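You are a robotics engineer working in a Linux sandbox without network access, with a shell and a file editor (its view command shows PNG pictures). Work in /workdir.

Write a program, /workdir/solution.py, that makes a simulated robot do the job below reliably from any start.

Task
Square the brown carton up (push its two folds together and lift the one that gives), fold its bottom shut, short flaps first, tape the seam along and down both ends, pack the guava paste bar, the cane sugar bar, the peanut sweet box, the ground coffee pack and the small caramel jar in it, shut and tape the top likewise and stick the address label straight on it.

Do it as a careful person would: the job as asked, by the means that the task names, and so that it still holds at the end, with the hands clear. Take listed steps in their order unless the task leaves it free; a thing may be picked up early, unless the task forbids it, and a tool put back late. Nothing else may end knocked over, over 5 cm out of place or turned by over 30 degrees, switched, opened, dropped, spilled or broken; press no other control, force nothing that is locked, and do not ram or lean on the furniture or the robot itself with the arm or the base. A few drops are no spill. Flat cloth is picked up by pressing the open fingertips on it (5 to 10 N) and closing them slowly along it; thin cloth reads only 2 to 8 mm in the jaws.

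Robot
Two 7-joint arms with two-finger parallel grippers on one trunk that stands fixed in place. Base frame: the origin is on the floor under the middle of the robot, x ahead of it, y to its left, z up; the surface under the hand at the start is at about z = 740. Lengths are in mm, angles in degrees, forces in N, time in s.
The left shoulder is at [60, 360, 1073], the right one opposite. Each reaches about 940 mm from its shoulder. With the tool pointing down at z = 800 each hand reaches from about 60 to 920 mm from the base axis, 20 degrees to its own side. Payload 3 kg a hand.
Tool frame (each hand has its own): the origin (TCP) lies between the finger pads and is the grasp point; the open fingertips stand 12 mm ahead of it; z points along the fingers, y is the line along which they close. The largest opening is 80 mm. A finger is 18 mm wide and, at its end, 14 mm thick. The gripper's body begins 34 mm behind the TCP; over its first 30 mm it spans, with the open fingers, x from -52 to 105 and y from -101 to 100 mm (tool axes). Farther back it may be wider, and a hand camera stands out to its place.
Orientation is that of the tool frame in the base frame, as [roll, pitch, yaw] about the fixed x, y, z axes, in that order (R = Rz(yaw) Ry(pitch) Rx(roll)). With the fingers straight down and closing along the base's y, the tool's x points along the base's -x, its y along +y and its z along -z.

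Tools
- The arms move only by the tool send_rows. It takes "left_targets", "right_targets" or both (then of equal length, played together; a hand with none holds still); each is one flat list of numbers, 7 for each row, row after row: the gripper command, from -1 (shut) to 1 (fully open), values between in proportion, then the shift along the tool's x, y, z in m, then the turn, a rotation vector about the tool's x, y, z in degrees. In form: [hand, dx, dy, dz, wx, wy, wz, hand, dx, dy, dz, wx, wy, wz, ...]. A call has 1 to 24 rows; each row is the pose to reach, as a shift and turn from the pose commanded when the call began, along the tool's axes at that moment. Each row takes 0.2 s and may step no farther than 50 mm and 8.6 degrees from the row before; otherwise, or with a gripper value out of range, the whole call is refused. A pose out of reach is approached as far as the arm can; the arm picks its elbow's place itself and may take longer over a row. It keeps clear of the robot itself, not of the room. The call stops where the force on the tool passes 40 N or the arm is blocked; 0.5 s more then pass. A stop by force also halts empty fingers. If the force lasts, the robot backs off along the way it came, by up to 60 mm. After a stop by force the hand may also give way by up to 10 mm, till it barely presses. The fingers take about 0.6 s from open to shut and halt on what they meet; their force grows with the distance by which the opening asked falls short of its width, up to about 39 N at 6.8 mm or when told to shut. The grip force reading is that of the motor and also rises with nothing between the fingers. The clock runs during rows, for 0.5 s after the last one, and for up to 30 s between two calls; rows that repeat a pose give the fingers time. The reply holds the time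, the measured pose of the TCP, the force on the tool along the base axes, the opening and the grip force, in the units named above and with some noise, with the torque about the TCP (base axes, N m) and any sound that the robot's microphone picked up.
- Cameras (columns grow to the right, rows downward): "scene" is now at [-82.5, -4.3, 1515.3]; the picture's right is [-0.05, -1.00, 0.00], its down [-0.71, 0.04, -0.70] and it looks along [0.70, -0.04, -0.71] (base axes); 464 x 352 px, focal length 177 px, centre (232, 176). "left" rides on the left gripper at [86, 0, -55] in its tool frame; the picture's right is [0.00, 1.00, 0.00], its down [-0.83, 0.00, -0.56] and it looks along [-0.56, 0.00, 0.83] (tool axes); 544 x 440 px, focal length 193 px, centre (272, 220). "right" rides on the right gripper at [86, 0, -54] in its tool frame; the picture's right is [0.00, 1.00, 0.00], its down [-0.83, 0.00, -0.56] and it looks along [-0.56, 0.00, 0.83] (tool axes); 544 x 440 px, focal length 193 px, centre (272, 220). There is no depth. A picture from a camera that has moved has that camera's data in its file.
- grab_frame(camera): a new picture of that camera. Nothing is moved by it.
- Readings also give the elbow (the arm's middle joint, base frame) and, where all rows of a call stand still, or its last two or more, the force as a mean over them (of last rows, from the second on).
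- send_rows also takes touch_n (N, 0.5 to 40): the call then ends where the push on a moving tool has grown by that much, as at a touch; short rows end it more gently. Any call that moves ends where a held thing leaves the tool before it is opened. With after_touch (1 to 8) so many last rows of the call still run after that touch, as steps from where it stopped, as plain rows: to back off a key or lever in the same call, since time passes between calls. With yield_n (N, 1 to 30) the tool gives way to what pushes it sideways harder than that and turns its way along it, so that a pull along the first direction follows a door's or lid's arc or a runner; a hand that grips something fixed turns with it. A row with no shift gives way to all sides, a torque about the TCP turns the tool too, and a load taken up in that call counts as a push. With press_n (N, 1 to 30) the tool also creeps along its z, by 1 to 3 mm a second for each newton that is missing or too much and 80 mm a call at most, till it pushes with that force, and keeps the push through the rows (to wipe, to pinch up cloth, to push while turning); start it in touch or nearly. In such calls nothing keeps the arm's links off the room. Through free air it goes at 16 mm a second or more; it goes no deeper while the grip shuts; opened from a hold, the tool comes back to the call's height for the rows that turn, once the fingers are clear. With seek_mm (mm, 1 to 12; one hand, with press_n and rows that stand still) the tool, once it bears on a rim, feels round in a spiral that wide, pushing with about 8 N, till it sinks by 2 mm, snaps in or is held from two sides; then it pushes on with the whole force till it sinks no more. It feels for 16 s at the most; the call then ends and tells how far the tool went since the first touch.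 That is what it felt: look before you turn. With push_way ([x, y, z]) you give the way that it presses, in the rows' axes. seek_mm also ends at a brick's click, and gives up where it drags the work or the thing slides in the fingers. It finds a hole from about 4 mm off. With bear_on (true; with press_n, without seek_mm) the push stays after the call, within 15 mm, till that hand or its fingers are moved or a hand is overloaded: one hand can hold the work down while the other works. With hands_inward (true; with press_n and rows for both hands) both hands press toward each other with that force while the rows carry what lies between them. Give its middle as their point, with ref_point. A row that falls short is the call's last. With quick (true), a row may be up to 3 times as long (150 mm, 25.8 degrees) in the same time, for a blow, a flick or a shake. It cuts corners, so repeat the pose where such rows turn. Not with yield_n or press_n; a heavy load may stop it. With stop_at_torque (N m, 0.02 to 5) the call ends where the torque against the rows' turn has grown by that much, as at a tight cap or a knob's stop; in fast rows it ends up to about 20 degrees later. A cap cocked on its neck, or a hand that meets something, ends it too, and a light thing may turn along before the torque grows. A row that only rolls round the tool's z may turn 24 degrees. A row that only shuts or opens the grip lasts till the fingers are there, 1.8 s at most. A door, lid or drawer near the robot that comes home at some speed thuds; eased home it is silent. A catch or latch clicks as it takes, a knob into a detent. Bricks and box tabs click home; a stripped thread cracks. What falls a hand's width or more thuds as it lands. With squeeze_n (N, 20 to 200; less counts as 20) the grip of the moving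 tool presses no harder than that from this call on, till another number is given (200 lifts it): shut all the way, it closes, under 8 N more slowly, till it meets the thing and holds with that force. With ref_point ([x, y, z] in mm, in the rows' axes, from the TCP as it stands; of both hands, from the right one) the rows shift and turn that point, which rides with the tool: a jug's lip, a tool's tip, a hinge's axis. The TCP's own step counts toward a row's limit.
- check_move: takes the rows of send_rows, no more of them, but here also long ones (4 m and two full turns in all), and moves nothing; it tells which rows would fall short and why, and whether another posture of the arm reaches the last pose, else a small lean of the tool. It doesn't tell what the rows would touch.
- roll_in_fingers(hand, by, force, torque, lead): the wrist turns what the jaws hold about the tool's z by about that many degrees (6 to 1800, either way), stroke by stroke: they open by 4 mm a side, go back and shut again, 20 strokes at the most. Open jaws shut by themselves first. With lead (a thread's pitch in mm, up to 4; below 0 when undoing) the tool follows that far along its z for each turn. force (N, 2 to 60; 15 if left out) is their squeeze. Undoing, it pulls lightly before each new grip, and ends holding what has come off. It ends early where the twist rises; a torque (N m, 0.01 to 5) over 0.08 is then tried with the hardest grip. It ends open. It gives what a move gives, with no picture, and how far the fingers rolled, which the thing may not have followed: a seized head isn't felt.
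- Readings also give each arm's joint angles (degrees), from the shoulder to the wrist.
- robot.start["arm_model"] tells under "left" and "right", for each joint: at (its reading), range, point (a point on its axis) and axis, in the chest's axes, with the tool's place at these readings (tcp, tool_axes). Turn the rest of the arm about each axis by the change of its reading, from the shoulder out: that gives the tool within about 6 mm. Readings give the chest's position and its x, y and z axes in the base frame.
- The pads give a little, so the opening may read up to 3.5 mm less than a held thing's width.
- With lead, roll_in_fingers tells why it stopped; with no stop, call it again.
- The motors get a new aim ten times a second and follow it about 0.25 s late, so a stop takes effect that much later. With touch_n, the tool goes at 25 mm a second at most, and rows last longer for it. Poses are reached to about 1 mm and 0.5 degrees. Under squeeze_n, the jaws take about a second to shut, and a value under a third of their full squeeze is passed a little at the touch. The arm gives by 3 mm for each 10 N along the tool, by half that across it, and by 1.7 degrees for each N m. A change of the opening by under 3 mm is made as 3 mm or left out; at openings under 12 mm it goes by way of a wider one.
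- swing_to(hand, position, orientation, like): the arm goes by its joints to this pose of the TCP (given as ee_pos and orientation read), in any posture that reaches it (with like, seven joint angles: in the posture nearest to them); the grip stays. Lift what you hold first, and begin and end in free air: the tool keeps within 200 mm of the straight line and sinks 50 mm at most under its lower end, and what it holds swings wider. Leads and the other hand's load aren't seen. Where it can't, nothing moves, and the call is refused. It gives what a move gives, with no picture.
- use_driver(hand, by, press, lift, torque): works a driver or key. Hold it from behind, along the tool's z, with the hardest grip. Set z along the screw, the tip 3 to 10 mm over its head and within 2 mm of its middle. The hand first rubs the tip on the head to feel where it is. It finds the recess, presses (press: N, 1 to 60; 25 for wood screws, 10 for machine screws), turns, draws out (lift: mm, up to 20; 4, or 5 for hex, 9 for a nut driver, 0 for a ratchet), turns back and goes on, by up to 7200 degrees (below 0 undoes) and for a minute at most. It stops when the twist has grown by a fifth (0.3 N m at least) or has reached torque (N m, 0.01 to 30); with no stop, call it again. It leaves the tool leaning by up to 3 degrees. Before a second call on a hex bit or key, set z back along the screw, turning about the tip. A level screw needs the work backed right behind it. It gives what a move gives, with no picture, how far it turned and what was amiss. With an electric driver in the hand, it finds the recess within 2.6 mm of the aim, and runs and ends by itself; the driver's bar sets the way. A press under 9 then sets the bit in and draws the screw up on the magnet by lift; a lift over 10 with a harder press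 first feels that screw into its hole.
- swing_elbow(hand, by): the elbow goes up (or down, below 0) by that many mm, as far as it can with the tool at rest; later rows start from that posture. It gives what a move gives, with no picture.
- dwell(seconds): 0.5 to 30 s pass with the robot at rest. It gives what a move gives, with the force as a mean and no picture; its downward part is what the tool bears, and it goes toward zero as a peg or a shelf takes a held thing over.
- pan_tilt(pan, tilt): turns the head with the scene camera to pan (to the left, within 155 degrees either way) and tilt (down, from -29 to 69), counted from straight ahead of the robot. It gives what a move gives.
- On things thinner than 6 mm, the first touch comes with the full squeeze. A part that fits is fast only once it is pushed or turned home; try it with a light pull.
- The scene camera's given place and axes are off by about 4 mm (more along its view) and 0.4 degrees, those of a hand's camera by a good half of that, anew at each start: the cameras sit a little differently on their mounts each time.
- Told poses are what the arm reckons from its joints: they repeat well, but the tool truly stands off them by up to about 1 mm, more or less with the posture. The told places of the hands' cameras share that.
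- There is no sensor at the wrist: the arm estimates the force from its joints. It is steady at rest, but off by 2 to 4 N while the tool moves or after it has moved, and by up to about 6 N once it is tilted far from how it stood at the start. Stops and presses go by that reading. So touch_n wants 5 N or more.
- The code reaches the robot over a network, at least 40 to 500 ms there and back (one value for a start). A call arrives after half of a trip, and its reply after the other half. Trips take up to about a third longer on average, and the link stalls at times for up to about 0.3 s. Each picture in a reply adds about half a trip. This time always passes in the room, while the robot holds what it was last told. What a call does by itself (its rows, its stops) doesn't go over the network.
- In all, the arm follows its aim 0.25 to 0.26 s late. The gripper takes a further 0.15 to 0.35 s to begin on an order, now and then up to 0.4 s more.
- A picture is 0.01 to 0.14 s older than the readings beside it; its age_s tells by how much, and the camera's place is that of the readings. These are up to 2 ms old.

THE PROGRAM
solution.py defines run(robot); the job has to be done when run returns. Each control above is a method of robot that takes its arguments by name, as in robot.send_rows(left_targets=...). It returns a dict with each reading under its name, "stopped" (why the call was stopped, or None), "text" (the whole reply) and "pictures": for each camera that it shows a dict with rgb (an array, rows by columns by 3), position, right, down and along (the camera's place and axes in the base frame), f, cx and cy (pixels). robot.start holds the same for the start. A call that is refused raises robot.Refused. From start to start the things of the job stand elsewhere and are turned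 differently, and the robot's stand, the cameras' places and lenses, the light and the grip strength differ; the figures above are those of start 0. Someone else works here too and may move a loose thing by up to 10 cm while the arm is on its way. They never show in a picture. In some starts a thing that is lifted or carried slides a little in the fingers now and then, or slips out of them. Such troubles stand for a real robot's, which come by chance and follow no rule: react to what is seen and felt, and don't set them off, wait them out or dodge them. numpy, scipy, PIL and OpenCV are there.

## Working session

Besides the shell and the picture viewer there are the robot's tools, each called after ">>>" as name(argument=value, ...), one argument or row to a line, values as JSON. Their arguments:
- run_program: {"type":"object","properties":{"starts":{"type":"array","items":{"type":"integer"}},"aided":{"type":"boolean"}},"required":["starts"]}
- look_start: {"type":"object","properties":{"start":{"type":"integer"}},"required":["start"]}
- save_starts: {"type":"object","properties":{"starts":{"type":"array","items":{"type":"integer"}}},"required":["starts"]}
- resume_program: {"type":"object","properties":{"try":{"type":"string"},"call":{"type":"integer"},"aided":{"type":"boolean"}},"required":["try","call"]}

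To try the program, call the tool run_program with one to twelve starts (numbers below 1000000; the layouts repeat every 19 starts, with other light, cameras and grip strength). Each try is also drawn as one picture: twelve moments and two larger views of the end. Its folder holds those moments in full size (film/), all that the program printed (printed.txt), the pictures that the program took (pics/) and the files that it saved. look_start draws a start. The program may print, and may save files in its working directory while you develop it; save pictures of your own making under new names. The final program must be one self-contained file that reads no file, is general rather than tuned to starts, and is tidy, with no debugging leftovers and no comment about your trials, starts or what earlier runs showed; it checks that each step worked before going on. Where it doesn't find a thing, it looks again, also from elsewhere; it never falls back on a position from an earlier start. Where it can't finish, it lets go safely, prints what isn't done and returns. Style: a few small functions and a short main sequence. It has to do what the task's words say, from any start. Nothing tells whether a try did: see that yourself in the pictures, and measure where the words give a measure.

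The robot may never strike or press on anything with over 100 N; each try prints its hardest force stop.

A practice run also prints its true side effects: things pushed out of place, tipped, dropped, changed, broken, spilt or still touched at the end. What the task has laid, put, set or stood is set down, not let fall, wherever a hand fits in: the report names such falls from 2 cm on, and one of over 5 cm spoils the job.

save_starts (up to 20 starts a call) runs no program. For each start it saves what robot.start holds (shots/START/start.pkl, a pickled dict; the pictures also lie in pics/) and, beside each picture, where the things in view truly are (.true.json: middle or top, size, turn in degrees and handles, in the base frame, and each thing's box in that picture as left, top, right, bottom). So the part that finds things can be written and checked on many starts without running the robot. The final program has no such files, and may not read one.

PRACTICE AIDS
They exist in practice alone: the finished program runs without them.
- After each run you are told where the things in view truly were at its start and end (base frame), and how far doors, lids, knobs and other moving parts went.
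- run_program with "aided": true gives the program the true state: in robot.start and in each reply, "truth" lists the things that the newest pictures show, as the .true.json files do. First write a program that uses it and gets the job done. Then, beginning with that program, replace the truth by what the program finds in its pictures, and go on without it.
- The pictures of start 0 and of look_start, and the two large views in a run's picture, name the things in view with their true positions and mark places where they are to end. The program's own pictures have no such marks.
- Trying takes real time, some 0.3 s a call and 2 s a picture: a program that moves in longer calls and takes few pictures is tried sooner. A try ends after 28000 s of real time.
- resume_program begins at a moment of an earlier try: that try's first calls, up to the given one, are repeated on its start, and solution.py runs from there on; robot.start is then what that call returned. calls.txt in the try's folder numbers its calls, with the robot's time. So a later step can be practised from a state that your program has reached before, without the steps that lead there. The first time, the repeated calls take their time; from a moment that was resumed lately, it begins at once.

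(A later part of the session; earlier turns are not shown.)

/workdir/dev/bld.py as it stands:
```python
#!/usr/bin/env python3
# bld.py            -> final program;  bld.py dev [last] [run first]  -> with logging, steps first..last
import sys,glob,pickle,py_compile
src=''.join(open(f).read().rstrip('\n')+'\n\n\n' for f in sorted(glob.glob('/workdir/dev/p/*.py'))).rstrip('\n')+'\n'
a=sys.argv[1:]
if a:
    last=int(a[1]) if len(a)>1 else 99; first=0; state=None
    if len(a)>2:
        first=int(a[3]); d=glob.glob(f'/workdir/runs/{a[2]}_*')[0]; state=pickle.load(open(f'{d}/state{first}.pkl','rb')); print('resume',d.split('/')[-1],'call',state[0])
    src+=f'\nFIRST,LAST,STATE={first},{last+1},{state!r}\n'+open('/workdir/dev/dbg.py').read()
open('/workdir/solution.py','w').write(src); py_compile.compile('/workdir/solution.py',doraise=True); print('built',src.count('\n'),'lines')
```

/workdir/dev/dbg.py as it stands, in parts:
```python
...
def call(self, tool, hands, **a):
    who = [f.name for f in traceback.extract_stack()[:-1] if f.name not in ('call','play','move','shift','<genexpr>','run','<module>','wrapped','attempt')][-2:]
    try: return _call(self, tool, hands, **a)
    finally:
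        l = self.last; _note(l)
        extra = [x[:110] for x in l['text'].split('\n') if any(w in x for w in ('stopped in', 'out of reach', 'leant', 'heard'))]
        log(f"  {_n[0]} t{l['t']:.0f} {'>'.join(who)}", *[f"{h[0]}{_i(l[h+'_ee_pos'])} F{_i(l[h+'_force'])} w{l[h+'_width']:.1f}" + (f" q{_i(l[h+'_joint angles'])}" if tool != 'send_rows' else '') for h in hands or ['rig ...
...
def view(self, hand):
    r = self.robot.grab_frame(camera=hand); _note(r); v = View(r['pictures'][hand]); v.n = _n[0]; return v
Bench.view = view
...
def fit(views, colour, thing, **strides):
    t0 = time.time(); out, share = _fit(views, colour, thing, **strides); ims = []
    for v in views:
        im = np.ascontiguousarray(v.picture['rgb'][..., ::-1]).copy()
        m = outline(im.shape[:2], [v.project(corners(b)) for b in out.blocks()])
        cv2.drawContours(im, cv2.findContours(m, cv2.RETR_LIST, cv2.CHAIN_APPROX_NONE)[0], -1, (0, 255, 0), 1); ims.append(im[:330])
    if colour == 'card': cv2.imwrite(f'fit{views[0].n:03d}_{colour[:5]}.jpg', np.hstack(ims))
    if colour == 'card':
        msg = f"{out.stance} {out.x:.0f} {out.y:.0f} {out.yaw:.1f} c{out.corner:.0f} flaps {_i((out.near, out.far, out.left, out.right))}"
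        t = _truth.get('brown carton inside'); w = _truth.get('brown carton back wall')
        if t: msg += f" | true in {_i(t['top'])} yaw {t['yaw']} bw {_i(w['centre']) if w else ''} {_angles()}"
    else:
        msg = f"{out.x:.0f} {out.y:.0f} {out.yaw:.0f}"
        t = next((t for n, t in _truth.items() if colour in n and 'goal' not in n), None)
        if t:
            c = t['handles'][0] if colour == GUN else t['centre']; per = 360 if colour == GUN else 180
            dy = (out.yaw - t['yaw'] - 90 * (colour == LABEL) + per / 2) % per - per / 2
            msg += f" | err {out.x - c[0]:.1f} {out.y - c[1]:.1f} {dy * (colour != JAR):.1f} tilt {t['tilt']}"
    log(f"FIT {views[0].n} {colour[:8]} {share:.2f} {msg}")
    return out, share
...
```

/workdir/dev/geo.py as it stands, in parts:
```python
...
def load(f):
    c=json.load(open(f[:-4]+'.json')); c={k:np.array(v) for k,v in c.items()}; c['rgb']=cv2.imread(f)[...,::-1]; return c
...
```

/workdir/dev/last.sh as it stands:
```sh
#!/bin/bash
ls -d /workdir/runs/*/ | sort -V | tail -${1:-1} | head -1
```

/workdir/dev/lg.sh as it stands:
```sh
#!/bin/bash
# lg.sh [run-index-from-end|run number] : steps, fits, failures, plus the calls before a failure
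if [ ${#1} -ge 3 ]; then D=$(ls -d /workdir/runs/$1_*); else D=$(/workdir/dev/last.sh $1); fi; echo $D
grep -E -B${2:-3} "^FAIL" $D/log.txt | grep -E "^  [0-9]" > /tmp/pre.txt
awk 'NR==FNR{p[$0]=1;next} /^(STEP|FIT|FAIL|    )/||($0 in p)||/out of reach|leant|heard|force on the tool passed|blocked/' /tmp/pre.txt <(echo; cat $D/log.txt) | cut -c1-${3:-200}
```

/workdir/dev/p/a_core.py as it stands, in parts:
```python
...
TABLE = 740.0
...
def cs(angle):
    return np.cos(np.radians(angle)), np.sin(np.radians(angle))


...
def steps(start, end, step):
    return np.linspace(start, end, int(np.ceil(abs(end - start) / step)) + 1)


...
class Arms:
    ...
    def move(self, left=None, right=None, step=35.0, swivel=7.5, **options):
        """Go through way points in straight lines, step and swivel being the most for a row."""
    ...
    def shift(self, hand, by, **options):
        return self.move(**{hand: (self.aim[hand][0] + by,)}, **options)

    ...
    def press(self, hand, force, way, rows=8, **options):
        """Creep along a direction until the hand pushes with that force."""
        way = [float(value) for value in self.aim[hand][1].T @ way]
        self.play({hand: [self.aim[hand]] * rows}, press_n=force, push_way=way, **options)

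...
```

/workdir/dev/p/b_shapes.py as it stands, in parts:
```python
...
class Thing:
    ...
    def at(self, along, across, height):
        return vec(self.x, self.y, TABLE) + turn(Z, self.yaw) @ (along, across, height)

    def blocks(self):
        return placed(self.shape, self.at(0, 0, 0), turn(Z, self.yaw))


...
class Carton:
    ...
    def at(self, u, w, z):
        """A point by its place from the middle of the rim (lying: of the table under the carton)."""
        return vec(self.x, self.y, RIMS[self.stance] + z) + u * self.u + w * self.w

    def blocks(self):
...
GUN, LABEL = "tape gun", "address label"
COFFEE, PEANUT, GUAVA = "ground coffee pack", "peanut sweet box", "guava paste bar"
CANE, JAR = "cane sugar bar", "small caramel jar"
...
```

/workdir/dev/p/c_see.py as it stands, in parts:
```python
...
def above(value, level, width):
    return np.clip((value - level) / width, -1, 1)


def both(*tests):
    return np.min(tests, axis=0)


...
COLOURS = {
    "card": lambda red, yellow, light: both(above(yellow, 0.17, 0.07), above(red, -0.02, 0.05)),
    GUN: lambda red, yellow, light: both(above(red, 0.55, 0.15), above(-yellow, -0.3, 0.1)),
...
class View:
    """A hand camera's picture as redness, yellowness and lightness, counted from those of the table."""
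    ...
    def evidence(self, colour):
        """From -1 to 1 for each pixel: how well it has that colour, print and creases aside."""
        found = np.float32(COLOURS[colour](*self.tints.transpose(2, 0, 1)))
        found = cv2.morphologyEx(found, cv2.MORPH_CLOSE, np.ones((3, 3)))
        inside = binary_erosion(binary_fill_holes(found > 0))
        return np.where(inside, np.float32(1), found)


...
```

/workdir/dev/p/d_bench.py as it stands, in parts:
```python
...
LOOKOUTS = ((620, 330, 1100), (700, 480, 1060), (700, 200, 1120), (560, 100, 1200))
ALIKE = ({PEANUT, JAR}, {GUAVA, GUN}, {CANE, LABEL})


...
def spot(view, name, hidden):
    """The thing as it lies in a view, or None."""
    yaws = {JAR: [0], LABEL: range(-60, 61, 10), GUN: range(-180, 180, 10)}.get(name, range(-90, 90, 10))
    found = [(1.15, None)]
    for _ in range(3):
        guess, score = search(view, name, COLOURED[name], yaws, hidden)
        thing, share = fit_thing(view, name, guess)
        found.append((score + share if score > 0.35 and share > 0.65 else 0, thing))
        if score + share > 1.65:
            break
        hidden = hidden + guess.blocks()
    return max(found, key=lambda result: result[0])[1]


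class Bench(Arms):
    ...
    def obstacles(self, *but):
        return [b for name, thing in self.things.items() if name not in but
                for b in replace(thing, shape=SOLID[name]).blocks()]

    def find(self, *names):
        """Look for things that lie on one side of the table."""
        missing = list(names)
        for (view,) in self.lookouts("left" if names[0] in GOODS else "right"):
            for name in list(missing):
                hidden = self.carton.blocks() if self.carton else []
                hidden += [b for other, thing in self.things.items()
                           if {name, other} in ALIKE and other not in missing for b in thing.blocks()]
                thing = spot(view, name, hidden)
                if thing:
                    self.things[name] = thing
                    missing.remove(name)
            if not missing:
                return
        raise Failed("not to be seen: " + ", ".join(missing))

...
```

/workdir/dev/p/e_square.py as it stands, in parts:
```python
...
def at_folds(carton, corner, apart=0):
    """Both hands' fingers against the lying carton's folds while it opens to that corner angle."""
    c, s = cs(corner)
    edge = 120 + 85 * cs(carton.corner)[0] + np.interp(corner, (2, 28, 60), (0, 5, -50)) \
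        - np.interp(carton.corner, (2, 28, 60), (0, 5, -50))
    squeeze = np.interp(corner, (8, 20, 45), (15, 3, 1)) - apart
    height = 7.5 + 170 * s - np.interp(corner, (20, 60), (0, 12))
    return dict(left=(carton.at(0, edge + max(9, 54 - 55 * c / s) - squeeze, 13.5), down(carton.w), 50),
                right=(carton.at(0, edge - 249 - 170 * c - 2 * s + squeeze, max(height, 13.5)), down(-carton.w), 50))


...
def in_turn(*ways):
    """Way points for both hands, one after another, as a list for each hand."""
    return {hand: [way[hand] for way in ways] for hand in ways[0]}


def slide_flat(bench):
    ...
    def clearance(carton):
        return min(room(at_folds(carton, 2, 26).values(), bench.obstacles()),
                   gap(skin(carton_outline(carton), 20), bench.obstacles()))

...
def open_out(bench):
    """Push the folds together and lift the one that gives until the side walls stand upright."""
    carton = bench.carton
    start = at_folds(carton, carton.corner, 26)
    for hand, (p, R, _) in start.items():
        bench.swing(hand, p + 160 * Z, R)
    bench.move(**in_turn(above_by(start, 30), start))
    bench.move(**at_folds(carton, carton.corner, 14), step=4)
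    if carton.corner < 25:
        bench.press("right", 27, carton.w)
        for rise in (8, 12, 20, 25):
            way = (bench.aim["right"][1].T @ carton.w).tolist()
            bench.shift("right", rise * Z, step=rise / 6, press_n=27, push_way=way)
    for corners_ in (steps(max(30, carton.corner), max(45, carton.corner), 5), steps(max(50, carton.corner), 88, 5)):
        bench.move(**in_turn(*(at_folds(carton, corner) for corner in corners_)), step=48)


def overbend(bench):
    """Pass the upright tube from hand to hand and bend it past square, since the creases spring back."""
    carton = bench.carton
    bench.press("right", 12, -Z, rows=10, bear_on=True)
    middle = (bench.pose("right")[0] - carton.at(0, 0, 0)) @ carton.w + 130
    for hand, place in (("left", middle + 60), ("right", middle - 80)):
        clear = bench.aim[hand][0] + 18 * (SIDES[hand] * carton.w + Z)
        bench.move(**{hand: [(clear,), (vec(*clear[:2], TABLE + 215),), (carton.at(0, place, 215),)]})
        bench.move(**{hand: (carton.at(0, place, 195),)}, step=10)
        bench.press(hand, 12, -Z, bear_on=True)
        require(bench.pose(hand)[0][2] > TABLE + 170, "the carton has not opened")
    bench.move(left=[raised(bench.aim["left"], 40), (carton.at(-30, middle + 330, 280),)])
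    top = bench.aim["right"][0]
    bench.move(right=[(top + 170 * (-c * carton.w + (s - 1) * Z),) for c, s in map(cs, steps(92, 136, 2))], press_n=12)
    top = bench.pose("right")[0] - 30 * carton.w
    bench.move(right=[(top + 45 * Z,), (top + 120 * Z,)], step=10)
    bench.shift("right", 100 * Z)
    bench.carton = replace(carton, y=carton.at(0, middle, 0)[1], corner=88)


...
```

>>> run_program(
  starts=[0],
  aided=true,
)

```text
start 0: the program ran to its end; ended at 48 s after 29 calls; force stops 1, the hardest at 40 N; side effects: sweets carton right is still touched; sweets carton left is still touched; picture: runs/091_start0/film.png
truly, at the start (base frame, mm): guava paste bar middle [575.0, 258.0, 756.0], turned -54.0 degrees; brown carton inside top [665.0, 75.0, 828.0], turned -90.0 degrees; cane sugar bar middle [755.0, 309.0, 754.0], turned -83.0 degrees; peanut sweet box middle [847.0, 295.0, 757.0], turned 52.0 degrees; ground coffee pack middle [794.0, 488.0, 759.0], turned 75.0 degrees; small caramel jar middle [665.0, 386.0, 770.0], turned -84.0 degrees; address label middle [695.0, -485.0, 815.0], turned -90.0 degrees; brown carton back bottom flap middle [616.0, -95.0, 752.0], turned to 0.0 degrees (shut 90.0, open 0.0); brown carton right bottom flap middle [620.0, -130.0, 745.0], turned to -0.0 degrees (shut 90.0, open 0.0); brown carton back wall middle [710.0, -95.0, 752.0], turned to 178.0 degrees (shut 90.0, open 0.0); brown carton front bottom flap middle [616.0, 75.0, 742.0], turned to 0.0 degrees (shut 90.0, open 0.0); brown carton left bottom flap middle [620.0, 110.0, 749.0], turned to 0.0 degrees (shut 90.0, open 0.0); brown carton left wall middle [710.0, 110.0, 749.0], turned to 2.0 degrees (shut 90.0, open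 0.0); brown carton back top flap middle [804.0, -95.0, 752.0], turned to 0.0 degrees (shut 90.0, open 0.0); red tape gun middle [724.0, -316.0, 769.0], turned 2.0 degrees; brown carton front top flap middle [804.0, 75.0, 742.0], turned to 0.0 degrees (shut 90.0, open 0.0)
truly, at the end (base frame, mm): brown carton middle [593.0, 42.0, 742.0], turned -88.0 degrees; guava paste bar middle [575.0, 258.0, 756.0], turned -54.0 degrees; brown carton inside top [549.0, 41.0, 829.0], turned -88.0 degrees; ground coffee pack middle [794.0, 488.0, 759.0], turned 75.0 degrees; small caramel jar middle [665.0, 386.0, 770.0], turned -84.0 degrees; address label middle [695.0, -485.0, 815.0], turned -90.0 degrees; brown carton left wall middle [592.0, 91.0, 790.0], turned to 31.2 degrees (shut 90.0, open 0.0); brown carton right wall middle [598.0, -151.0, 788.0], turned to 31.2 degrees (shut 90.0, open 0.0); brown carton left bottom flap middle [502.0, 88.0, 790.0], turned to 0.0 degrees (shut 90.0, open 0.0); brown carton right bottom flap middle [508.0, -153.0, 788.0], turned to -0.0 degrees (shut 90.0, open 0.0); brown carton left top flap middle [682.0, 93.0, 790.0], turned to 0.0 degrees (shut 90.0, open 0.0); brown carton back wall middle [597.0, -102.0, 835.0], turned to 148.8 degrees (shut 90.0, open 0.0); brown carton right top flap middle [688.0, -149.0, 788.0], turned to -0.0 degrees (shut 90.0, open 0.0); brown carton front bottom flap middle [499.0, 40.0, 743.0], turned to 0.2 degrees (shut 90.0, open 0.0); brown carton back bottom flap middle [503.0, -105.0, 835.0], turned to 0.0 degrees (shut 90.0, open 0.0); brown carton front top flap middle [687.0, 45.0, 742.0], turned to 0.0 degrees (shut 90.0, open 0.0)
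truly, parts that move: brown carton back bottom flap turns from 90 (shut) to 0 (open) degrees: 0 at the start, 0 to 0 on the way, 0 at the end; brown carton right bottom flap turns from 90 (shut) to 0 (open) degrees: -0 at the start, -0 to -0 on the way, -0 at the end; brown carton back wall turns from 90 (shut) to 0 (open) degrees: 178 at the start, 148.8 to 178 on the way, 148.8 at the end; brown carton front bottom flap turns from 90 (shut) to 0 (open) degrees: 0 at the start, 0 to 0.2 on the way, 0.2 at the end; brown carton left bottom flap turns from 90 (shut) to 0 (open) degrees: 0 at the start, 0 to 0 on the way, 0 at the end; brown carton left wall turns from 90 (shut) to 0 (open) degrees: 2 at the start, 2 to 31.2 on the way, 31.2 at the end; brown carton back top flap turns from 90 (shut) to 0 (open) degrees: 0 at the start, 0 to 0 on the way, 0 at the end; brown carton front top flap turns from 90 (shut) to 0 (open) degrees: 0 at the start, 0 to 0 on the way, 0 at the end
ended: stopped in row 4 (left hand): the force on the tool passed its limit at 40 N (the readings are from
```

```bash
cd /workdir/dev && ./lg.sh
```

```text
/workdir/runs/091_start0/
STEP 0 find the things n=0 t=0
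FIT 3 card 0.99 lying 706 -11 -0.4 c2 flaps [0 0 0 0] | true in [665 75 828] yaw -90.0 bw [710 -95 752] lw=2
FIT 5 tape gun 0.85 630 -336 2 | err -1.5 0.8 0.2 tilt 0
FIT 5 tape gun 0.31 743 -352 162 | err 111.8 -15.0 159.5 tilt 0
FIT 5 tape gun 0.35 734 -317 18 | err 103.0 20.0 16.5 tilt 0
FIT 5 address  0.99 692 -484 0 | err -3.5 1.2 0.0 tilt 0
FIT 6 ground c 0.88 792 488 76 | err -2.0 0.0 0.8 tilt 0
FIT 6 ground c 0.88 792 488 76 | err -2.0 0.0 0.8 tilt 0
FIT 6 ground c 0.88 792 488 -104 | err -2.0 0.0 0.8 tilt 0
FIT 6 peanut s 0.98 845 295 52 | err -2.0 0.0 0.2 tilt 0
FIT 6 peanut s 0.74 735 -303 17 | err -112.0 -598.0 -35.3 tilt 0
FIT 6 peanut s 0.49 687 402 45 | err -160.0 107.0 -6.6 tilt 0
FIT 6 guava pa 1.00 572 258 -54 | err -3.5 0.2 0.2 tilt 0
FIT 6 cane sug 0.96 752 309 -83 | err -2.8 0.2 -0.2 tilt 0
FIT 6 small ca 0.87 662 387 0 | err -2.8 1.2 0.0 tilt 0
FIT 6 small ca 0.85 730 -220 0 | err 64.8 -605.5 0.0 tilt 0
FIT 6 small ca 0.85 730 -220 0 | err 64.8 -605.5 0.0 tilt 0
STEP 1 square the carton up n=6 t=4
FIT 7 card 0.99 lying 706 -11 -0.4 c2 flaps [0 0 0 0] | true in [665 75 828] yaw -90.0 bw [710 -95 752] lw=2
FIT 15 card 0.99 lying 592 -39 1.6 c2 flaps [0 0 0 0] | true in [549 47 828] yaw -88.0 bw [598 -122 752] lw=2
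  24 t43 square_up>open_out r[598 -235 796] F[0 -23 4] w50.0
  25 t45 square_up>open_out r[599 -228 823] F[-1 -20 6] w50.0
  26 t46 square_up>open_out l[586 172 753] F[0 3 -1] w50.0 r[596 -233 840] F[-1 -4 0] w50.0 stopped in row 4 (left hand): the force on the tool passed its limit at 40 N (the readings are from after th
FAIL 1 square the carton up Failed stopped in row 4 (left hand): the force on the tool passed its limit at 40 N (the readings are from after the stop); the commanded pose is now the measured one @ squ
    lw=31
```

```bash
cd /workdir/dev && python3 - <<'E'
s=open('p/e_square.py').read()
i=s.index("    edge = 120"); j=s.index("    return dict(left=(carton.at(0, edge")
s=s[:i]+'''    edge = 120 + 85 * cs(carton.corner)[0] + np.interp(corner - carton.corner, (0, 40, 70), (0, 5, -50))
    height = 7.5 + 170 * s - np.interp(corner, (55, 80), (0, 12))
    squeeze = 1 - apart
'''+s[j:]
s=s.replace("at_folds(carton, 2, 26)","at_folds(carton, 2, 12)").replace("at_folds(carton, carton.corner, 26)","at_folds(carton, carton.corner, 12)").replace("at_folds(carton, carton.corner, 14)","at_folds(carton, carton.corner)")
i=s.index("    if carton.corner < 25:"); j=s.index("def overbend")
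s=s[:i]+'''    bench.press("right", 27, carton.w)
    inward = (bench.aim["right"][1].T @ carton.w).tolist()
    for height, force in ((21, 27), (33, 27), (53, 27), (78, 25), (103, 20), (128, 15)):
        rise = TABLE + height - bench.aim["right"][0][2]
        if rise > 0:
            bench.shift("right", rise * Z, step=rise / 6, press_n=force, push_way=inward)
    bench.move(**in_turn(*(at_folds(carton, corner) for corner in steps(48, 88, 3))))


'''+s[j:]
open('p/e_square.py','w').write(s)
s=open('p/d_bench.py').read()
s=s.replace("ALIKE = ({PEANUT, JAR}, {GUAVA, GUN}, {CANE, LABEL})\n","")
s=s.replace('''                hidden = self.carton.blocks() if self.carton else []
                hidden += [b for other, thing in self.things.items()
                           if {name, other} in ALIKE and other not in missing for b in thing.blocks()]
                thing = spot(view, name, hidden)
''','''                thing = spot(view, name, self.carton.blocks() + self.obstacles(*missing))
''')
s=s.replace("score + share > 1.65","score + share > 1.45")
open('p/d_bench.py','w').write(s)
E
sed -i 's/at_folds(carton, 2, 26)/at_folds(carton, 2, 12)/' plan.py; ./bld.py dev
```

```text
built 1229 lines
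```

>>> run_program(
  starts=[0],
  aided=true,
)

```text
start 0: the program ran to its end; ended at 130 s after 64 calls; force stops 0; side effects: none; picture: runs/092_start0/film.png
truly, at the start (base frame, mm): guava paste bar middle [575.0, 258.0, 756.0], turned -54.0 degrees; brown carton inside top [665.0, 75.0, 828.0], turned -90.0 degrees; cane sugar bar middle [755.0, 309.0, 754.0], turned -83.0 degrees; peanut sweet box middle [847.0, 295.0, 757.0], turned 52.0 degrees; ground coffee pack middle [794.0, 488.0, 759.0], turned 75.0 degrees; small caramel jar middle [665.0, 386.0, 770.0], turned -84.0 degrees; address label middle [695.0, -485.0, 815.0], turned -90.0 degrees; brown carton back bottom flap middle [616.0, -95.0, 752.0], turned to 0.0 degrees (shut 90.0, open 0.0); brown carton right bottom flap middle [620.0, -130.0, 745.0], turned to -0.0 degrees (shut 90.0, open 0.0); brown carton back wall middle [710.0, -95.0, 752.0], turned to 178.0 degrees (shut 90.0, open 0.0); brown carton front bottom flap middle [616.0, 75.0, 742.0], turned to 0.0 degrees (shut 90.0, open 0.0); brown carton left bottom flap middle [620.0, 110.0, 749.0], turned to 0.0 degrees (shut 90.0, open 0.0); brown carton left wall middle [710.0, 110.0, 749.0], turned to 2.0 degrees (shut 90.0, open 0.0); brown carton back top flap middle [804.0, -95.0, 752.0], turned to 0.0 degrees (shut 90.0, open 0.0); red tape gun middle [724.0, -316.0, 769.0], turned 2.0 degrees; brown carton front top flap middle [804.0, 75.0, 742.0], turned to 0.0 degrees (shut 90.0, open 0.0)
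truly, at the end (base frame, mm): brown carton middle [699.0, 20.0, 876.0], turned 135.0 degrees; guava paste bar middle [575.0, 258.0, 756.0], turned -54.0 degrees; brown carton inside top [637.0, -41.0, 921.0], turned 135.0 degrees; cane sugar bar middle [755.0, 309.0, 754.0], turned -83.0 degrees; peanut sweet box middle [847.0, 295.0, 757.0], turned 52.0 degrees; ground coffee pack middle [794.0, 488.0, 759.0], turned 75.0 degrees; small caramel jar middle [665.0, 386.0, 770.0], turned -84.0 degrees; address label middle [695.0, -485.0, 815.0], turned -90.0 degrees; brown carton right bottom flap middle [539.0, 62.0, 966.0], turned to -0.0 degrees (shut 90.0, open 0.0); brown carton left bottom flap middle [710.0, -112.0, 966.0], turned to 0.0 degrees (shut 90.0, open 0.0); brown carton back bottom flap middle [550.0, -70.0, 970.0], turned to -0.5 degrees (shut 90.0, open 0.0); brown carton front bottom flap middle [699.0, 20.0, 970.0], turned to 0.1 degrees (shut 90.0, open 0.0); brown carton right wall middle [539.0, 62.0, 876.0], turned to 76.1 degrees (shut 90.0, open 0.0); brown carton left wall middle [710.0, -112.0, 876.0], turned to 76.1 degrees (shut 90.0, open 0.0); brown carton back wall middle [550.0, -70.0, 876.0], turned to 103.9 degrees (shut 90.0, open 0.0)
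truly, parts that move: brown carton back bottom flap turns from 90 (shut) to 0 (open) degrees: 0 at the start, -2.8 to 1.6 on the way, -0.5 at the end; brown carton right bottom flap turns from 90 (shut) to 0 (open) degrees: -0 at the start, -0 to -0 on the way, -0 at the end; brown carton back wall turns from 90 (shut) to 0 (open) degrees: 178 at the start, 45 to 178 on the way, 103.9 at the end; brown carton front bottom flap turns from 90 (shut) to 0 (open) degrees: 0 at the start, 0 to 0.1 on the way, 0.1 at the end; brown carton left bottom flap turns from 90 (shut) to 0 (open) degrees: 0 at the start, 0 to 0 on the way, 0 at the end; brown carton left wall turns from 90 (shut) to 0 (open) degrees: 2 at the start, 2 to 135 on the way, 76.1 at the end; brown carton back top flap turns from 90 (shut) to 0 (open) degrees: 0 at the start, 0 to 0 on the way, 0 at the end; brown carton front top flap turns from 90 (shut) to 0 (open) degrees: 0 at the start, 0 to 0.1 on the way, 0.1 at the end
ended: the carton does not look as it should
```

```bash
cd /workdir/dev && ./lg.sh | tail -n +10; grep open_out $(./last.sh)/log.txt | cut -c1-130
```

```text
FIT 6 small ca 0.86 662 387 0 | err -2.8 1.2 0.0 tilt 0
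STEP 1 square the carton up n=6 t=4
FIT 7 card 0.99 lying 706 -11 -0.4 c2 flaps [0 0 0 0] | true in [665 75 828] yaw -90.0 bw [710 -95 752] lw=2
FIT 15 card 0.99 lying 592 -39 1.2 c2 flaps [0 0 0 0] | true in [550 47 828] yaw -89.0 bw [598 -122 752] lw=2
  33 t63 square_up>overbend r[592 -90 953] F[0 0 -2] w50.0 the right forearm leant on something, up to 4 N
FIT 42 card 0.95 lying 597 -33 1.6 c73 flaps [0 0 0 0] | true in [553 -13 828] yaw -89.0 bw [598 -60 909] lw=74
STEP 2 stand it bottom up n=43 t=84
FIT 56 card 0.84 bottom up 624 -22 -45.4 c78 flaps [8 3 112 2] | true in [637 -41 921] yaw 135.0 bw [550 -70 876] lw=76
  58 t127 measure_carton>swing l[600 198 1250] F[1 0 -2] w50.0 q[7 -3 2 98 22 81 -83]
  59 t128 measure_carton>swing r[600 -242 1249] F[0 0 0] w28.0 q[-4 -4 9 99 23 83 -88]
FIT 60 card 0.85 bottom up 624 -22 -45.4 c78 flaps [8 2 98 1] | true in [637 -41 921] yaw 135.0 bw [550 -70 876] lw=76
FAIL 2 stand it bottom up Failed the carton does not look as it should @ stand_up>measure_carton
    lw=76
  17 t27 open_out>swing l[588 186 913] F[2 1 1] w60.0 q[11 14 7 126 -3 40 -68]
  18 t30 open_out>swing r[597 -264 915] F[1 -1 -1] w60.0 q[5 12 5 128 -2 40 -80]
  19 t32 square_up>open_out l[588 185 754] F[0 0 0] w50.0 r[597 -263 755] F[-2 -1 -2] w50.0
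  20 t33 square_up>open_out l[588 175 754] F[1 2 0] w50.0 r[597 -252 755] F[-1 -2 -2] w50.0
  21 t36 open_out>press r[597 -243 755] F[0 -25 1] w50.0
  22 t38 square_up>open_out r[597 -241 760] F[-1 -28 0] w50.0
  23 t40 square_up>open_out r[597 -240 774] F[0 -25 0] w50.0
  24 t42 square_up>open_out r[597 -236 793] F[0 -25 2] w50.0
  25 t44 square_up>open_out r[597 -228 820] F[-1 -18 5] w50.0
  26 t45 square_up>open_out r[597 -218 843] F[0 -11 4] w50.0
  27 t47 square_up>open_out r[595 -206 866] F[-1 -4 -2] w50.0
  28 t51 square_up>open_out l[590 170 757] F[2 10 4] w50.0 r[596 -142 908] F[0 -5 7] w50.0
```

```bash
cd /workdir/dev && python3 - <<'E'
import cv2,numpy as np
R='/workdir/runs/092_start0/'
cv2.imwrite('/tmp/m.png',cv2.resize(np.vstack([cv2.imread(R+f'fit{n}_card.jpg') for n in ('056','060')]),None,fx=1.4,fy=1.4))
E
grep -E "^  3[0-6]|^  [45][0-9] " $(./last.sh)/log.txt | cut -c1-150
```

```text
  30 t57 square_up>overbend l[590 48 955] F[2 2 1] w50.0
  31 t58 square_up>overbend l[591 50 935] F[1 -1 1] w50.0
  32 t61 overbend>press l[591 49 930] F[0 0 12] w50.2
  33 t63 square_up>overbend r[592 -90 953] F[0 0 -2] w50.0 the right forearm leant on something, up to 4 N
  34 t64 square_up>overbend r[594 -91 935] F[1 0 0] w50.0
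  35 t66 overbend>press r[593 -90 929] F[-2 0 11] w50.2
  36 t69 square_up>overbend l[554 319 1017] F[2 1 1] w50.0
  40 t82 measure_carton>swing l[600 209 1190] F[1 1 -2] w50.0 q[7 -3 2 107 23 74 -88]
  41 t84 measure_carton>swing r[600 -231 1190] F[-1 0 -1] w50.0 q[-2 -4 8 107 23 75 -90]
  44 t88 park>swing l[620 330 1100] F[0 1 1] w50.0 q[3 1 0 113 0 66 3]
  45 t95 _run_code>stand_up r[414 -64 1017] F[-3 -2 0] w40.0
  46 t98 _run_code>stand_up r[477 -63 914] F[-2 0 2] w40.0
  47 t100 stand_up>grip r[477 -63 914] F[-2 0 2] w3.2
  48 t102 _run_code>stand_up r[477 -63 1085] F[-2 -1 -1] w3.2
  49 t108 _run_code>stand_up r[552 -50 1085] F[1 0 -1] w3.2
  50 t110 _run_code>stand_up r[551 -71 1086] F[0 1 -3] w3.2
  51 t112 _run_code>stand_up r[552 -71 1002] F[-1 -1 -1] w3.2
  52 t114 stand_up>grip r[552 -71 1002] F[0 0 0] w28.0
  53 t116 _run_code>stand_up r[552 -70 1123] F[-1 0 -1] w28.0
  54 t119 measure_carton>swing l[600 190 1190] F[2 0 0] w50.0 q[8 -3 3 107 23 73 -86]
  55 t124 measure_carton>swing r[600 -250 1190] F[-2 0 -2] w28.0 q[-5 -4 9 108 23 76 -92]
  58 t127 measure_carton>swing l[600 198 1250] F[1 0 -2] w50.0 q[7 -3 2 98 22 81 -83]
  59 t128 measure_carton>swing r[600 -242 1249] F[0 0 0] w28.0 q[-4 -4 9 99 23 83 -88]
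```

View /tmp/m.png

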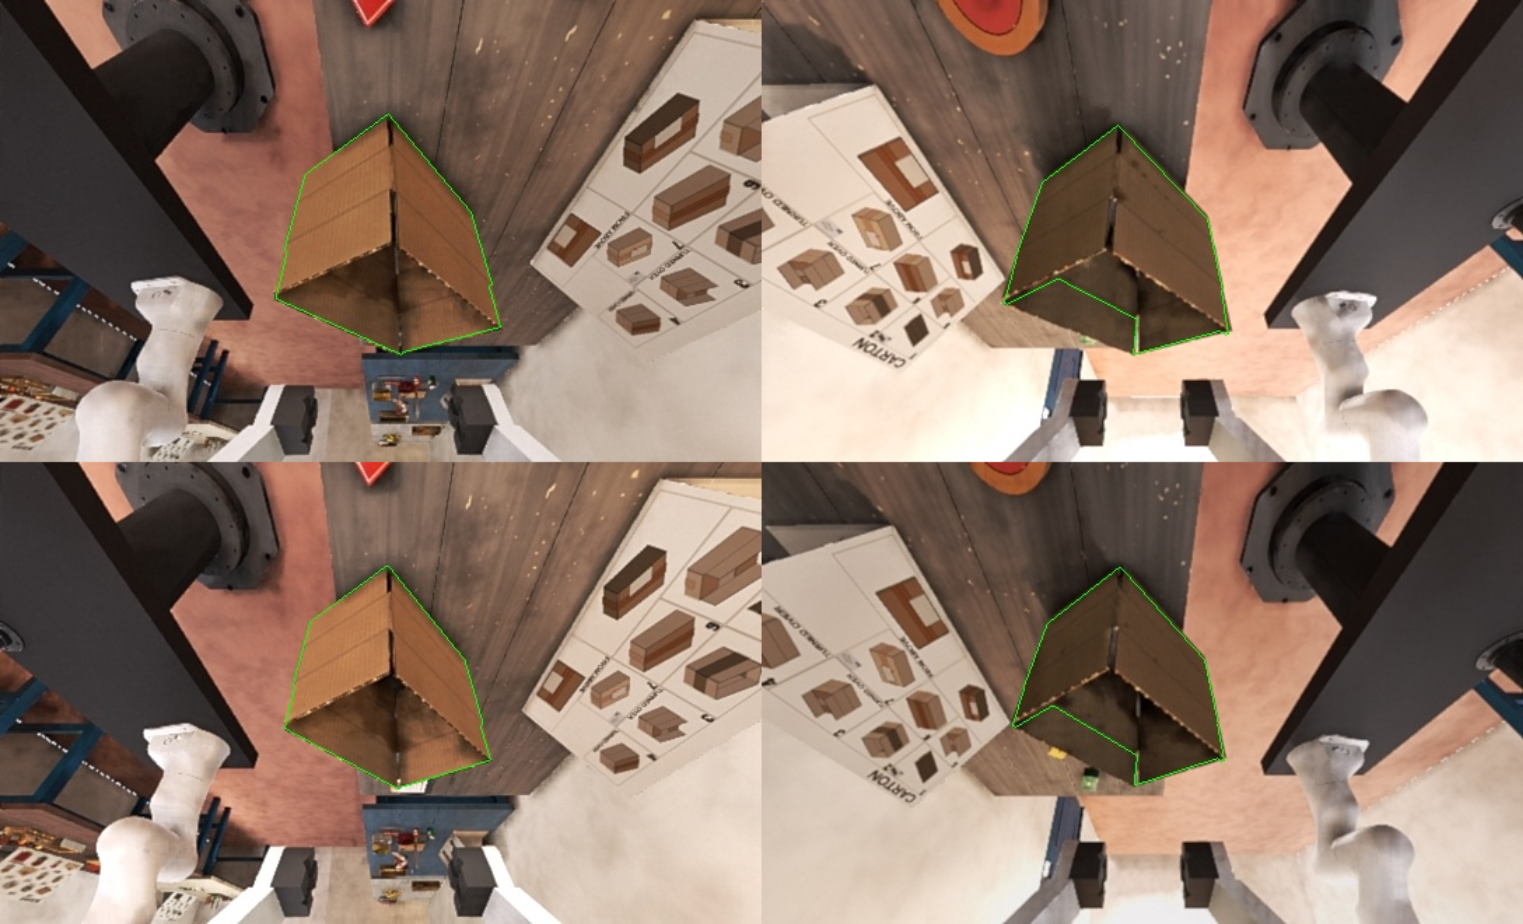

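```bash
cd /workdir/dev && cat > ld.py <<'E'
import sys,json,glob,time
for f in sorted(glob.glob('/workdir/dev/p/*.py')): exec(open(f).read())
np.set_printoptions(precision=2,suppress=True,linewidth=200)
def pic(f):
    c=json.load(open(f[:-4]+'.json')); c={k:np.array(v) for k,v in c.items()}; c['rgb']=cv2.imread(f)[...,::-1]; return c
def V(run,n): return View(pic(glob.glob(f'/workdir/runs/{run}_*/pics/{n:03d}_*.png')[0]))
def g(a,lo,hi): return cv2.cvtColor(np.uint8(np.clip((a-lo)/(hi-lo),0,1)*255),cv2.COLOR_GRAY2BGR)
E
cat > /tmp/v.py <<'E'
exec(open('/workdir/dev/ld.py').read())
rows=[]
for n in (56,57):
    v=V('092',n); sl=(slice(0,268),slice(130,410))
    rows.append(np.hstack([v.picture['rgb'][...,::-1][sl],g(v.tints[...,0],-.2,.4)[sl],g(v.tints[...,1],-.2,.5)[sl],g(v.evidence('card'),-1,1)[sl]]))
    for name,(x,y) in dict(cardL=(250,150),cardR=(310,160),inL=(250,225),inR=(300,230),tabA=(330,60),tabB=(220,60) if n==57 else (370,40),tabC=(190,225) if n==57 else (355,190)).items(): print(n,name,v.picture['rgb'][y-3:y+4,x-3:x+4].mean((0,1)).round(),v.tints[y-3:y+4,x-3:x+4].mean((0,1)))
cv2.imwrite('/tmp/m.png',cv2.resize(np.vstack(rows),None,fx=1.4,fy=1.4))
E
python3 /tmp/v.py
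```

```text
56 cardL [192. 136.  84.] [0.14 0.29 0.04]
56 cardR [187. 132.  82.] [ 0.14  0.28 -0.01]
56 inL [111.  82.  63.] [ 0.1   0.1  -0.49]
56 inR [251. 201. 170.] [ 0.02 -0.01  0.05]
56 tabA [203. 137. 109.] [0.18 0.05 0.59]
56 tabB [64. 54. 50.] [-0.04 -0.09 -0.18]
56 tabC [245. 196. 169.] [ 0.02 -0.02  0.16]Traceback (most recent call last):
  File "/tmp/v.py", line 4, in <module>
    v=V('092',n); sl=(slice(0,268),slice(130,410))
  File "<string>", line 6, in V
IndexError: list index out of range
```

View /tmp/m.png

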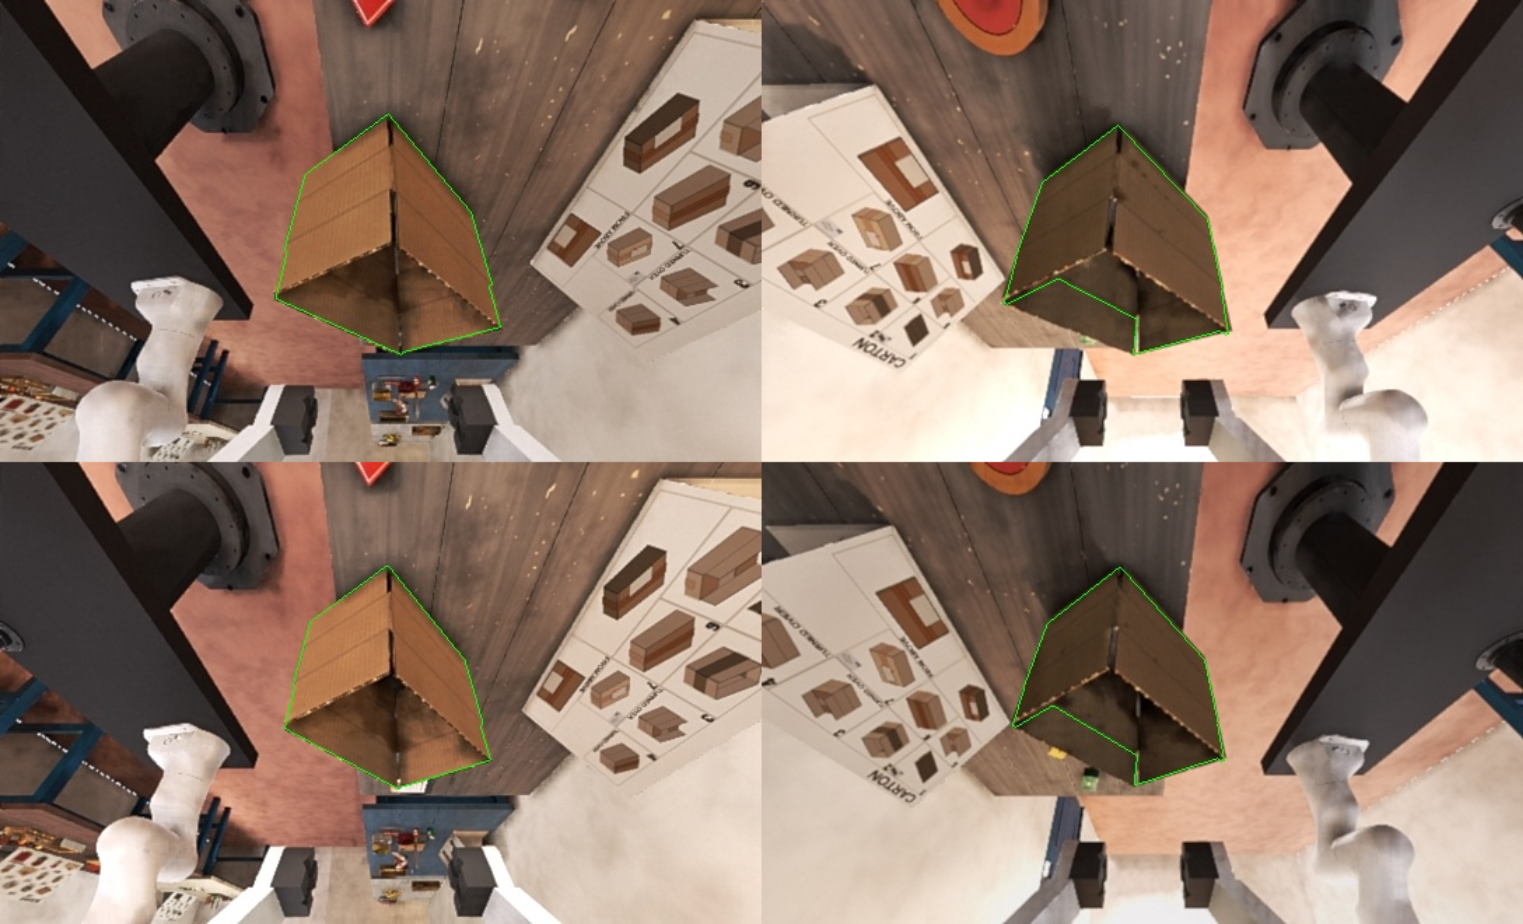

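```bash
cd /workdir/dev && ls ../runs/092_start0/pics | grep png | tr '\n' ' '; tail -12 ../runs/092_start0/calls.txt | tr '\n' ';'; sed -i 's/for n in (56,57)/for n in (55,56)/; s/n==57/n==56/g' /tmp/v.py; python3 /tmp/v.py
```

```text
000_left.png 000_right.png 000_scene.png 003_left.png 004_right.png 006_right.png 007_left.png 008_left.png 009_right.png 018_left.png 019_right.png 055_left.png 056_right.png 075_left.png 076_right.png 079_left.png 080_right.png 081_scene.png 082_left.png 083_right.png 53 116.0 s send_rows;54 119.1 s swing_to;55 124.0 s swing_to;56 124.2 s grab_frame;57 124.6 s grab_frame;58 126.6 s swing_to;59 127.8 s swing_to;60 128.0 s grab_frame;61 128.4 s grab_frame;62 129.2 s grab_frame;63 129.6 s grab_frame;64 130.0 s grab_frame;55 cardL [165. 108.  66.] [ 0.23  0.34 -0.01]
55 cardR [115.  77.  47.] [ 0.22  0.38 -0.37]
55 inL [155. 103.  73.] [ 0.22  0.21 -0.  ]
55 inR [28. 22. 19.] [ 0.03  0.01 -1.18]
55 tabA [94. 75. 64.] [ 0.04  0.02 -0.17]
55 tabB [133. 104.  85.] [0.06 0.07 0.12]
55 tabC [86. 67. 57.] [ 0.05  0.04 -0.24]
56 cardL [192. 136.  84.] [0.14 0.29 0.04]
56 cardR [187. 132.  82.] [ 0.14  0.28 -0.01]
56 inL [111.  82.  63.] [ 0.1   0.1  -0.49]
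56 inR [251. 201. 170.] [ 0.02 -0.01  0.05]
56 tabA [203. 137. 109.] [0.18 0.05 0.59]
56 tabB [56. 45. 38.] [ 0.   -0.03 -0.43]
56 tabC [163. 128. 101.] [ 0.03  0.05 -0.06]
```

View /tmp/m.png

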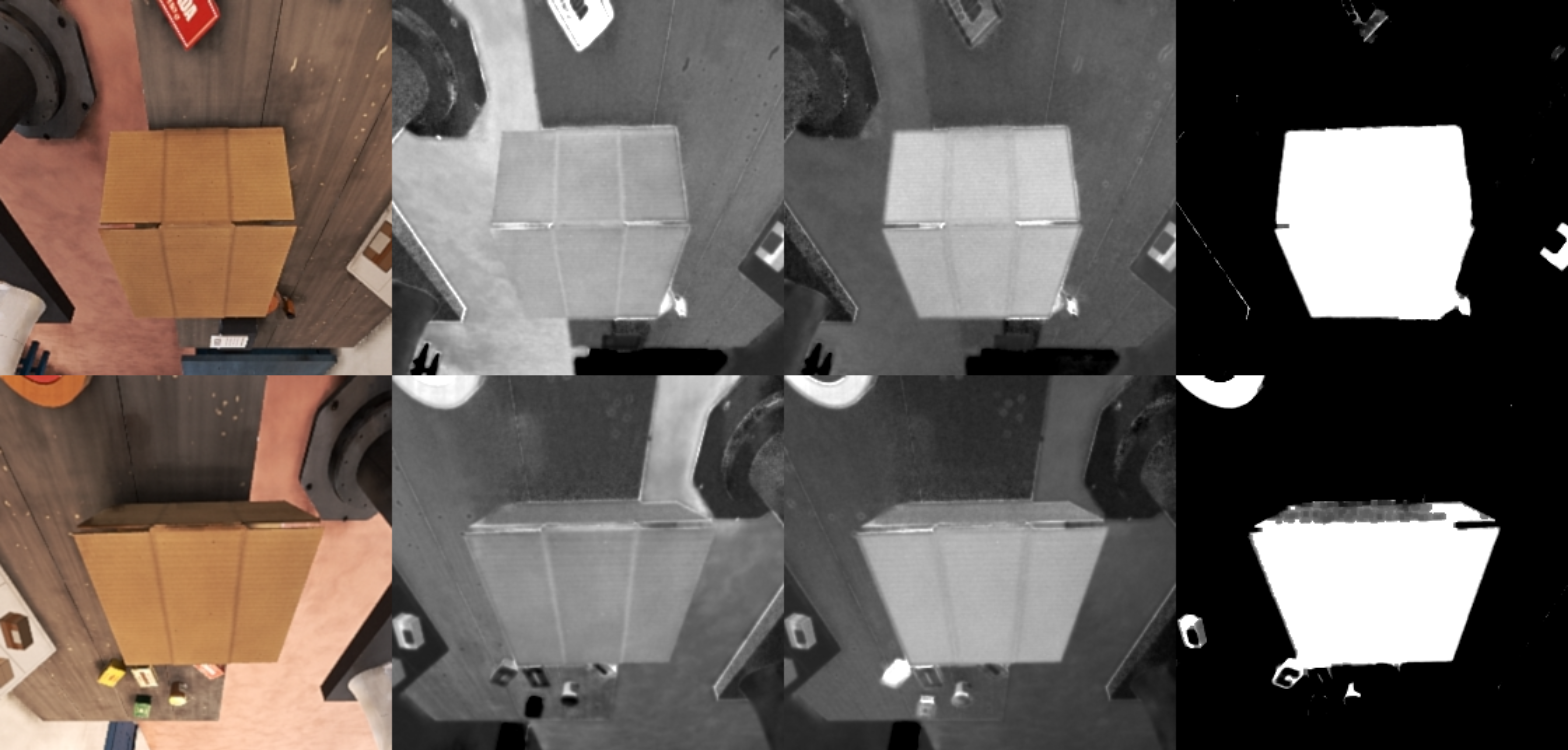

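```bash
cd /workdir/dev && sed -i 's/for n in (55,56)/for n in (75,76)/; s/n==56/n==76/g' /tmp/v.py; python3 /tmp/v.py
```

```text
75 cardL [164. 111.  70.] [0.13 0.26 0.22]
75 cardR [130.  81.  51.] [0.21 0.26 0.02]
75 inL [102.  70.  48.] [ 0.11  0.18 -0.23]
75 inR [122.  81.  55.] [0.15 0.18 0.05]
75 tabA [92. 72. 62.] [-0.02 -0.03 -0.17]
75 tabB [131. 102.  84.] [-0.    0.01  0.12]
75 tabC [88. 69. 58.] [-0.02 -0.02 -0.12]
76 cardL [79. 62. 49.] [ 0.02  0.03 -0.04]
76 cardR [104.  75.  52.] [ 0.11  0.16 -0.05]
76 inL [81. 62. 44.] [ 0.05  0.14 -0.24]
76 inR [83. 63. 43.] [ 0.06  0.18 -1.11]
76 tabA [206. 136. 109.] [0.19 0.03 0.47]
76 tabB [79. 67. 59.] [-0.05 -0.07 -0.11]
76 tabC [155. 122.  96.] [ 0.03  0.07 -0.19]
```

View /tmp/m.png

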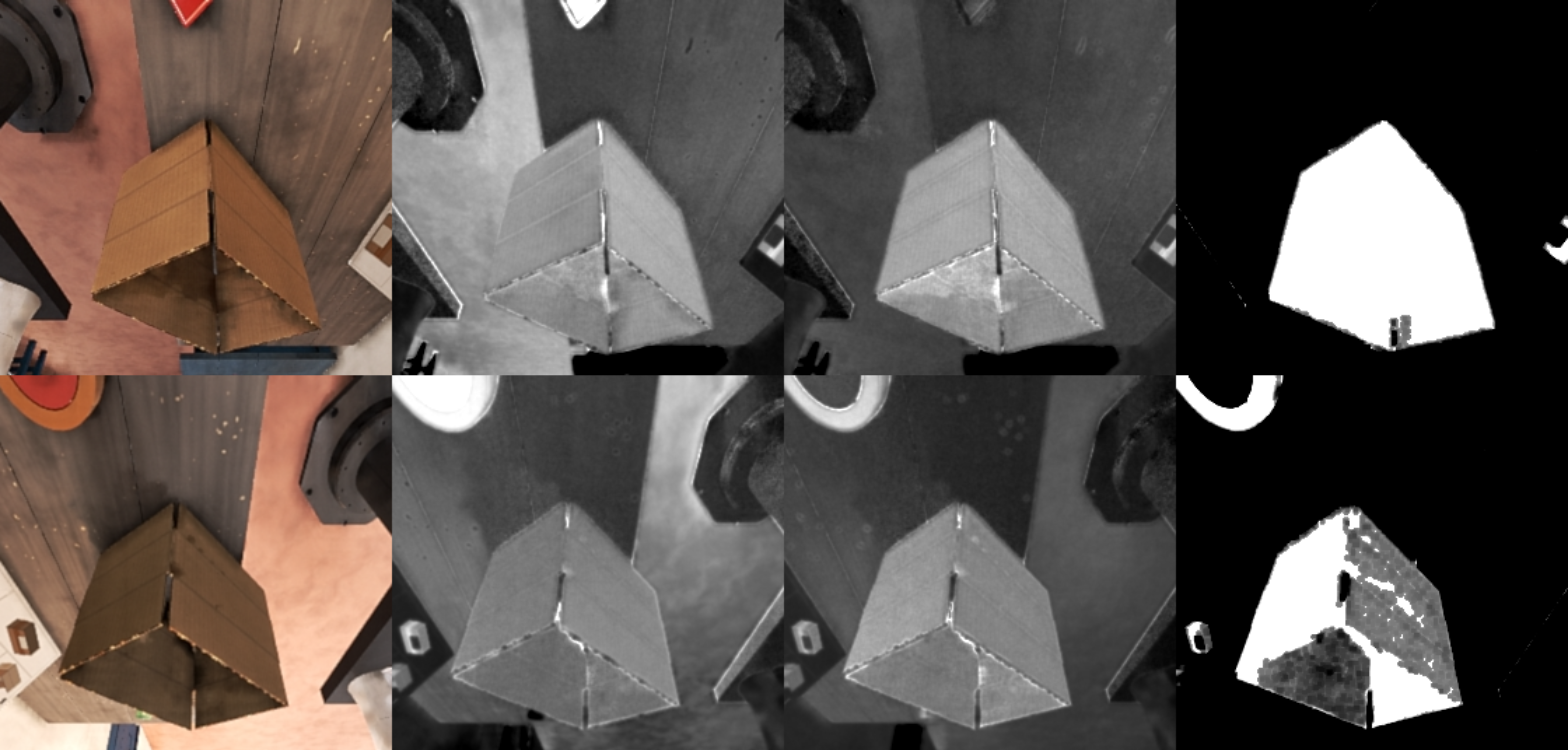

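```bash
cd /workdir/dev && python3 - <<'E'
s=open('p/c_see.py').read()
s=s.replace("both(above(yellow, 0.17, 0.07), above(red, -0.02, 0.05))","both(above(yellow - 0.35 * red, 0.09, 0.05), above(red, -0.06, 0.05))")
open('p/c_see.py','w').write(s)
s=open('p/e_square.py').read()
s=s.replace('(("left", middle + 60), ("right", middle - 80))','(("left", middle + 70), ("right", middle - 90))')
open('p/e_square.py','w').write(s)
s=open('dbg.py').read()
s=s.replace("v.n = _n[0]; return v","v.n = _n[0]; v.hand = hand; return v")
s=s.replace("    if colour == 'card': cv2.imwrite(","    if colour == 'card': pickle.dump(([{k: x for k, x in v.picture.items()} for v in views], thing.__dict__, out.__dict__, {k: t for k, t in _truth.items() if 'carton' in k}), open(f'fit{views[0].n:03d}.pkl', 'wb'))\n    if colour == 'card': cv2.imwrite(")
s=s.replace("if f.name not in ('call',","if f.name not in ('_run_code','_run_module_as_main','run_path','_run_module_code','call',")
open('dbg.py','w').write(s)
E
./bld.py dev
```

```text
built 1230 lines
```

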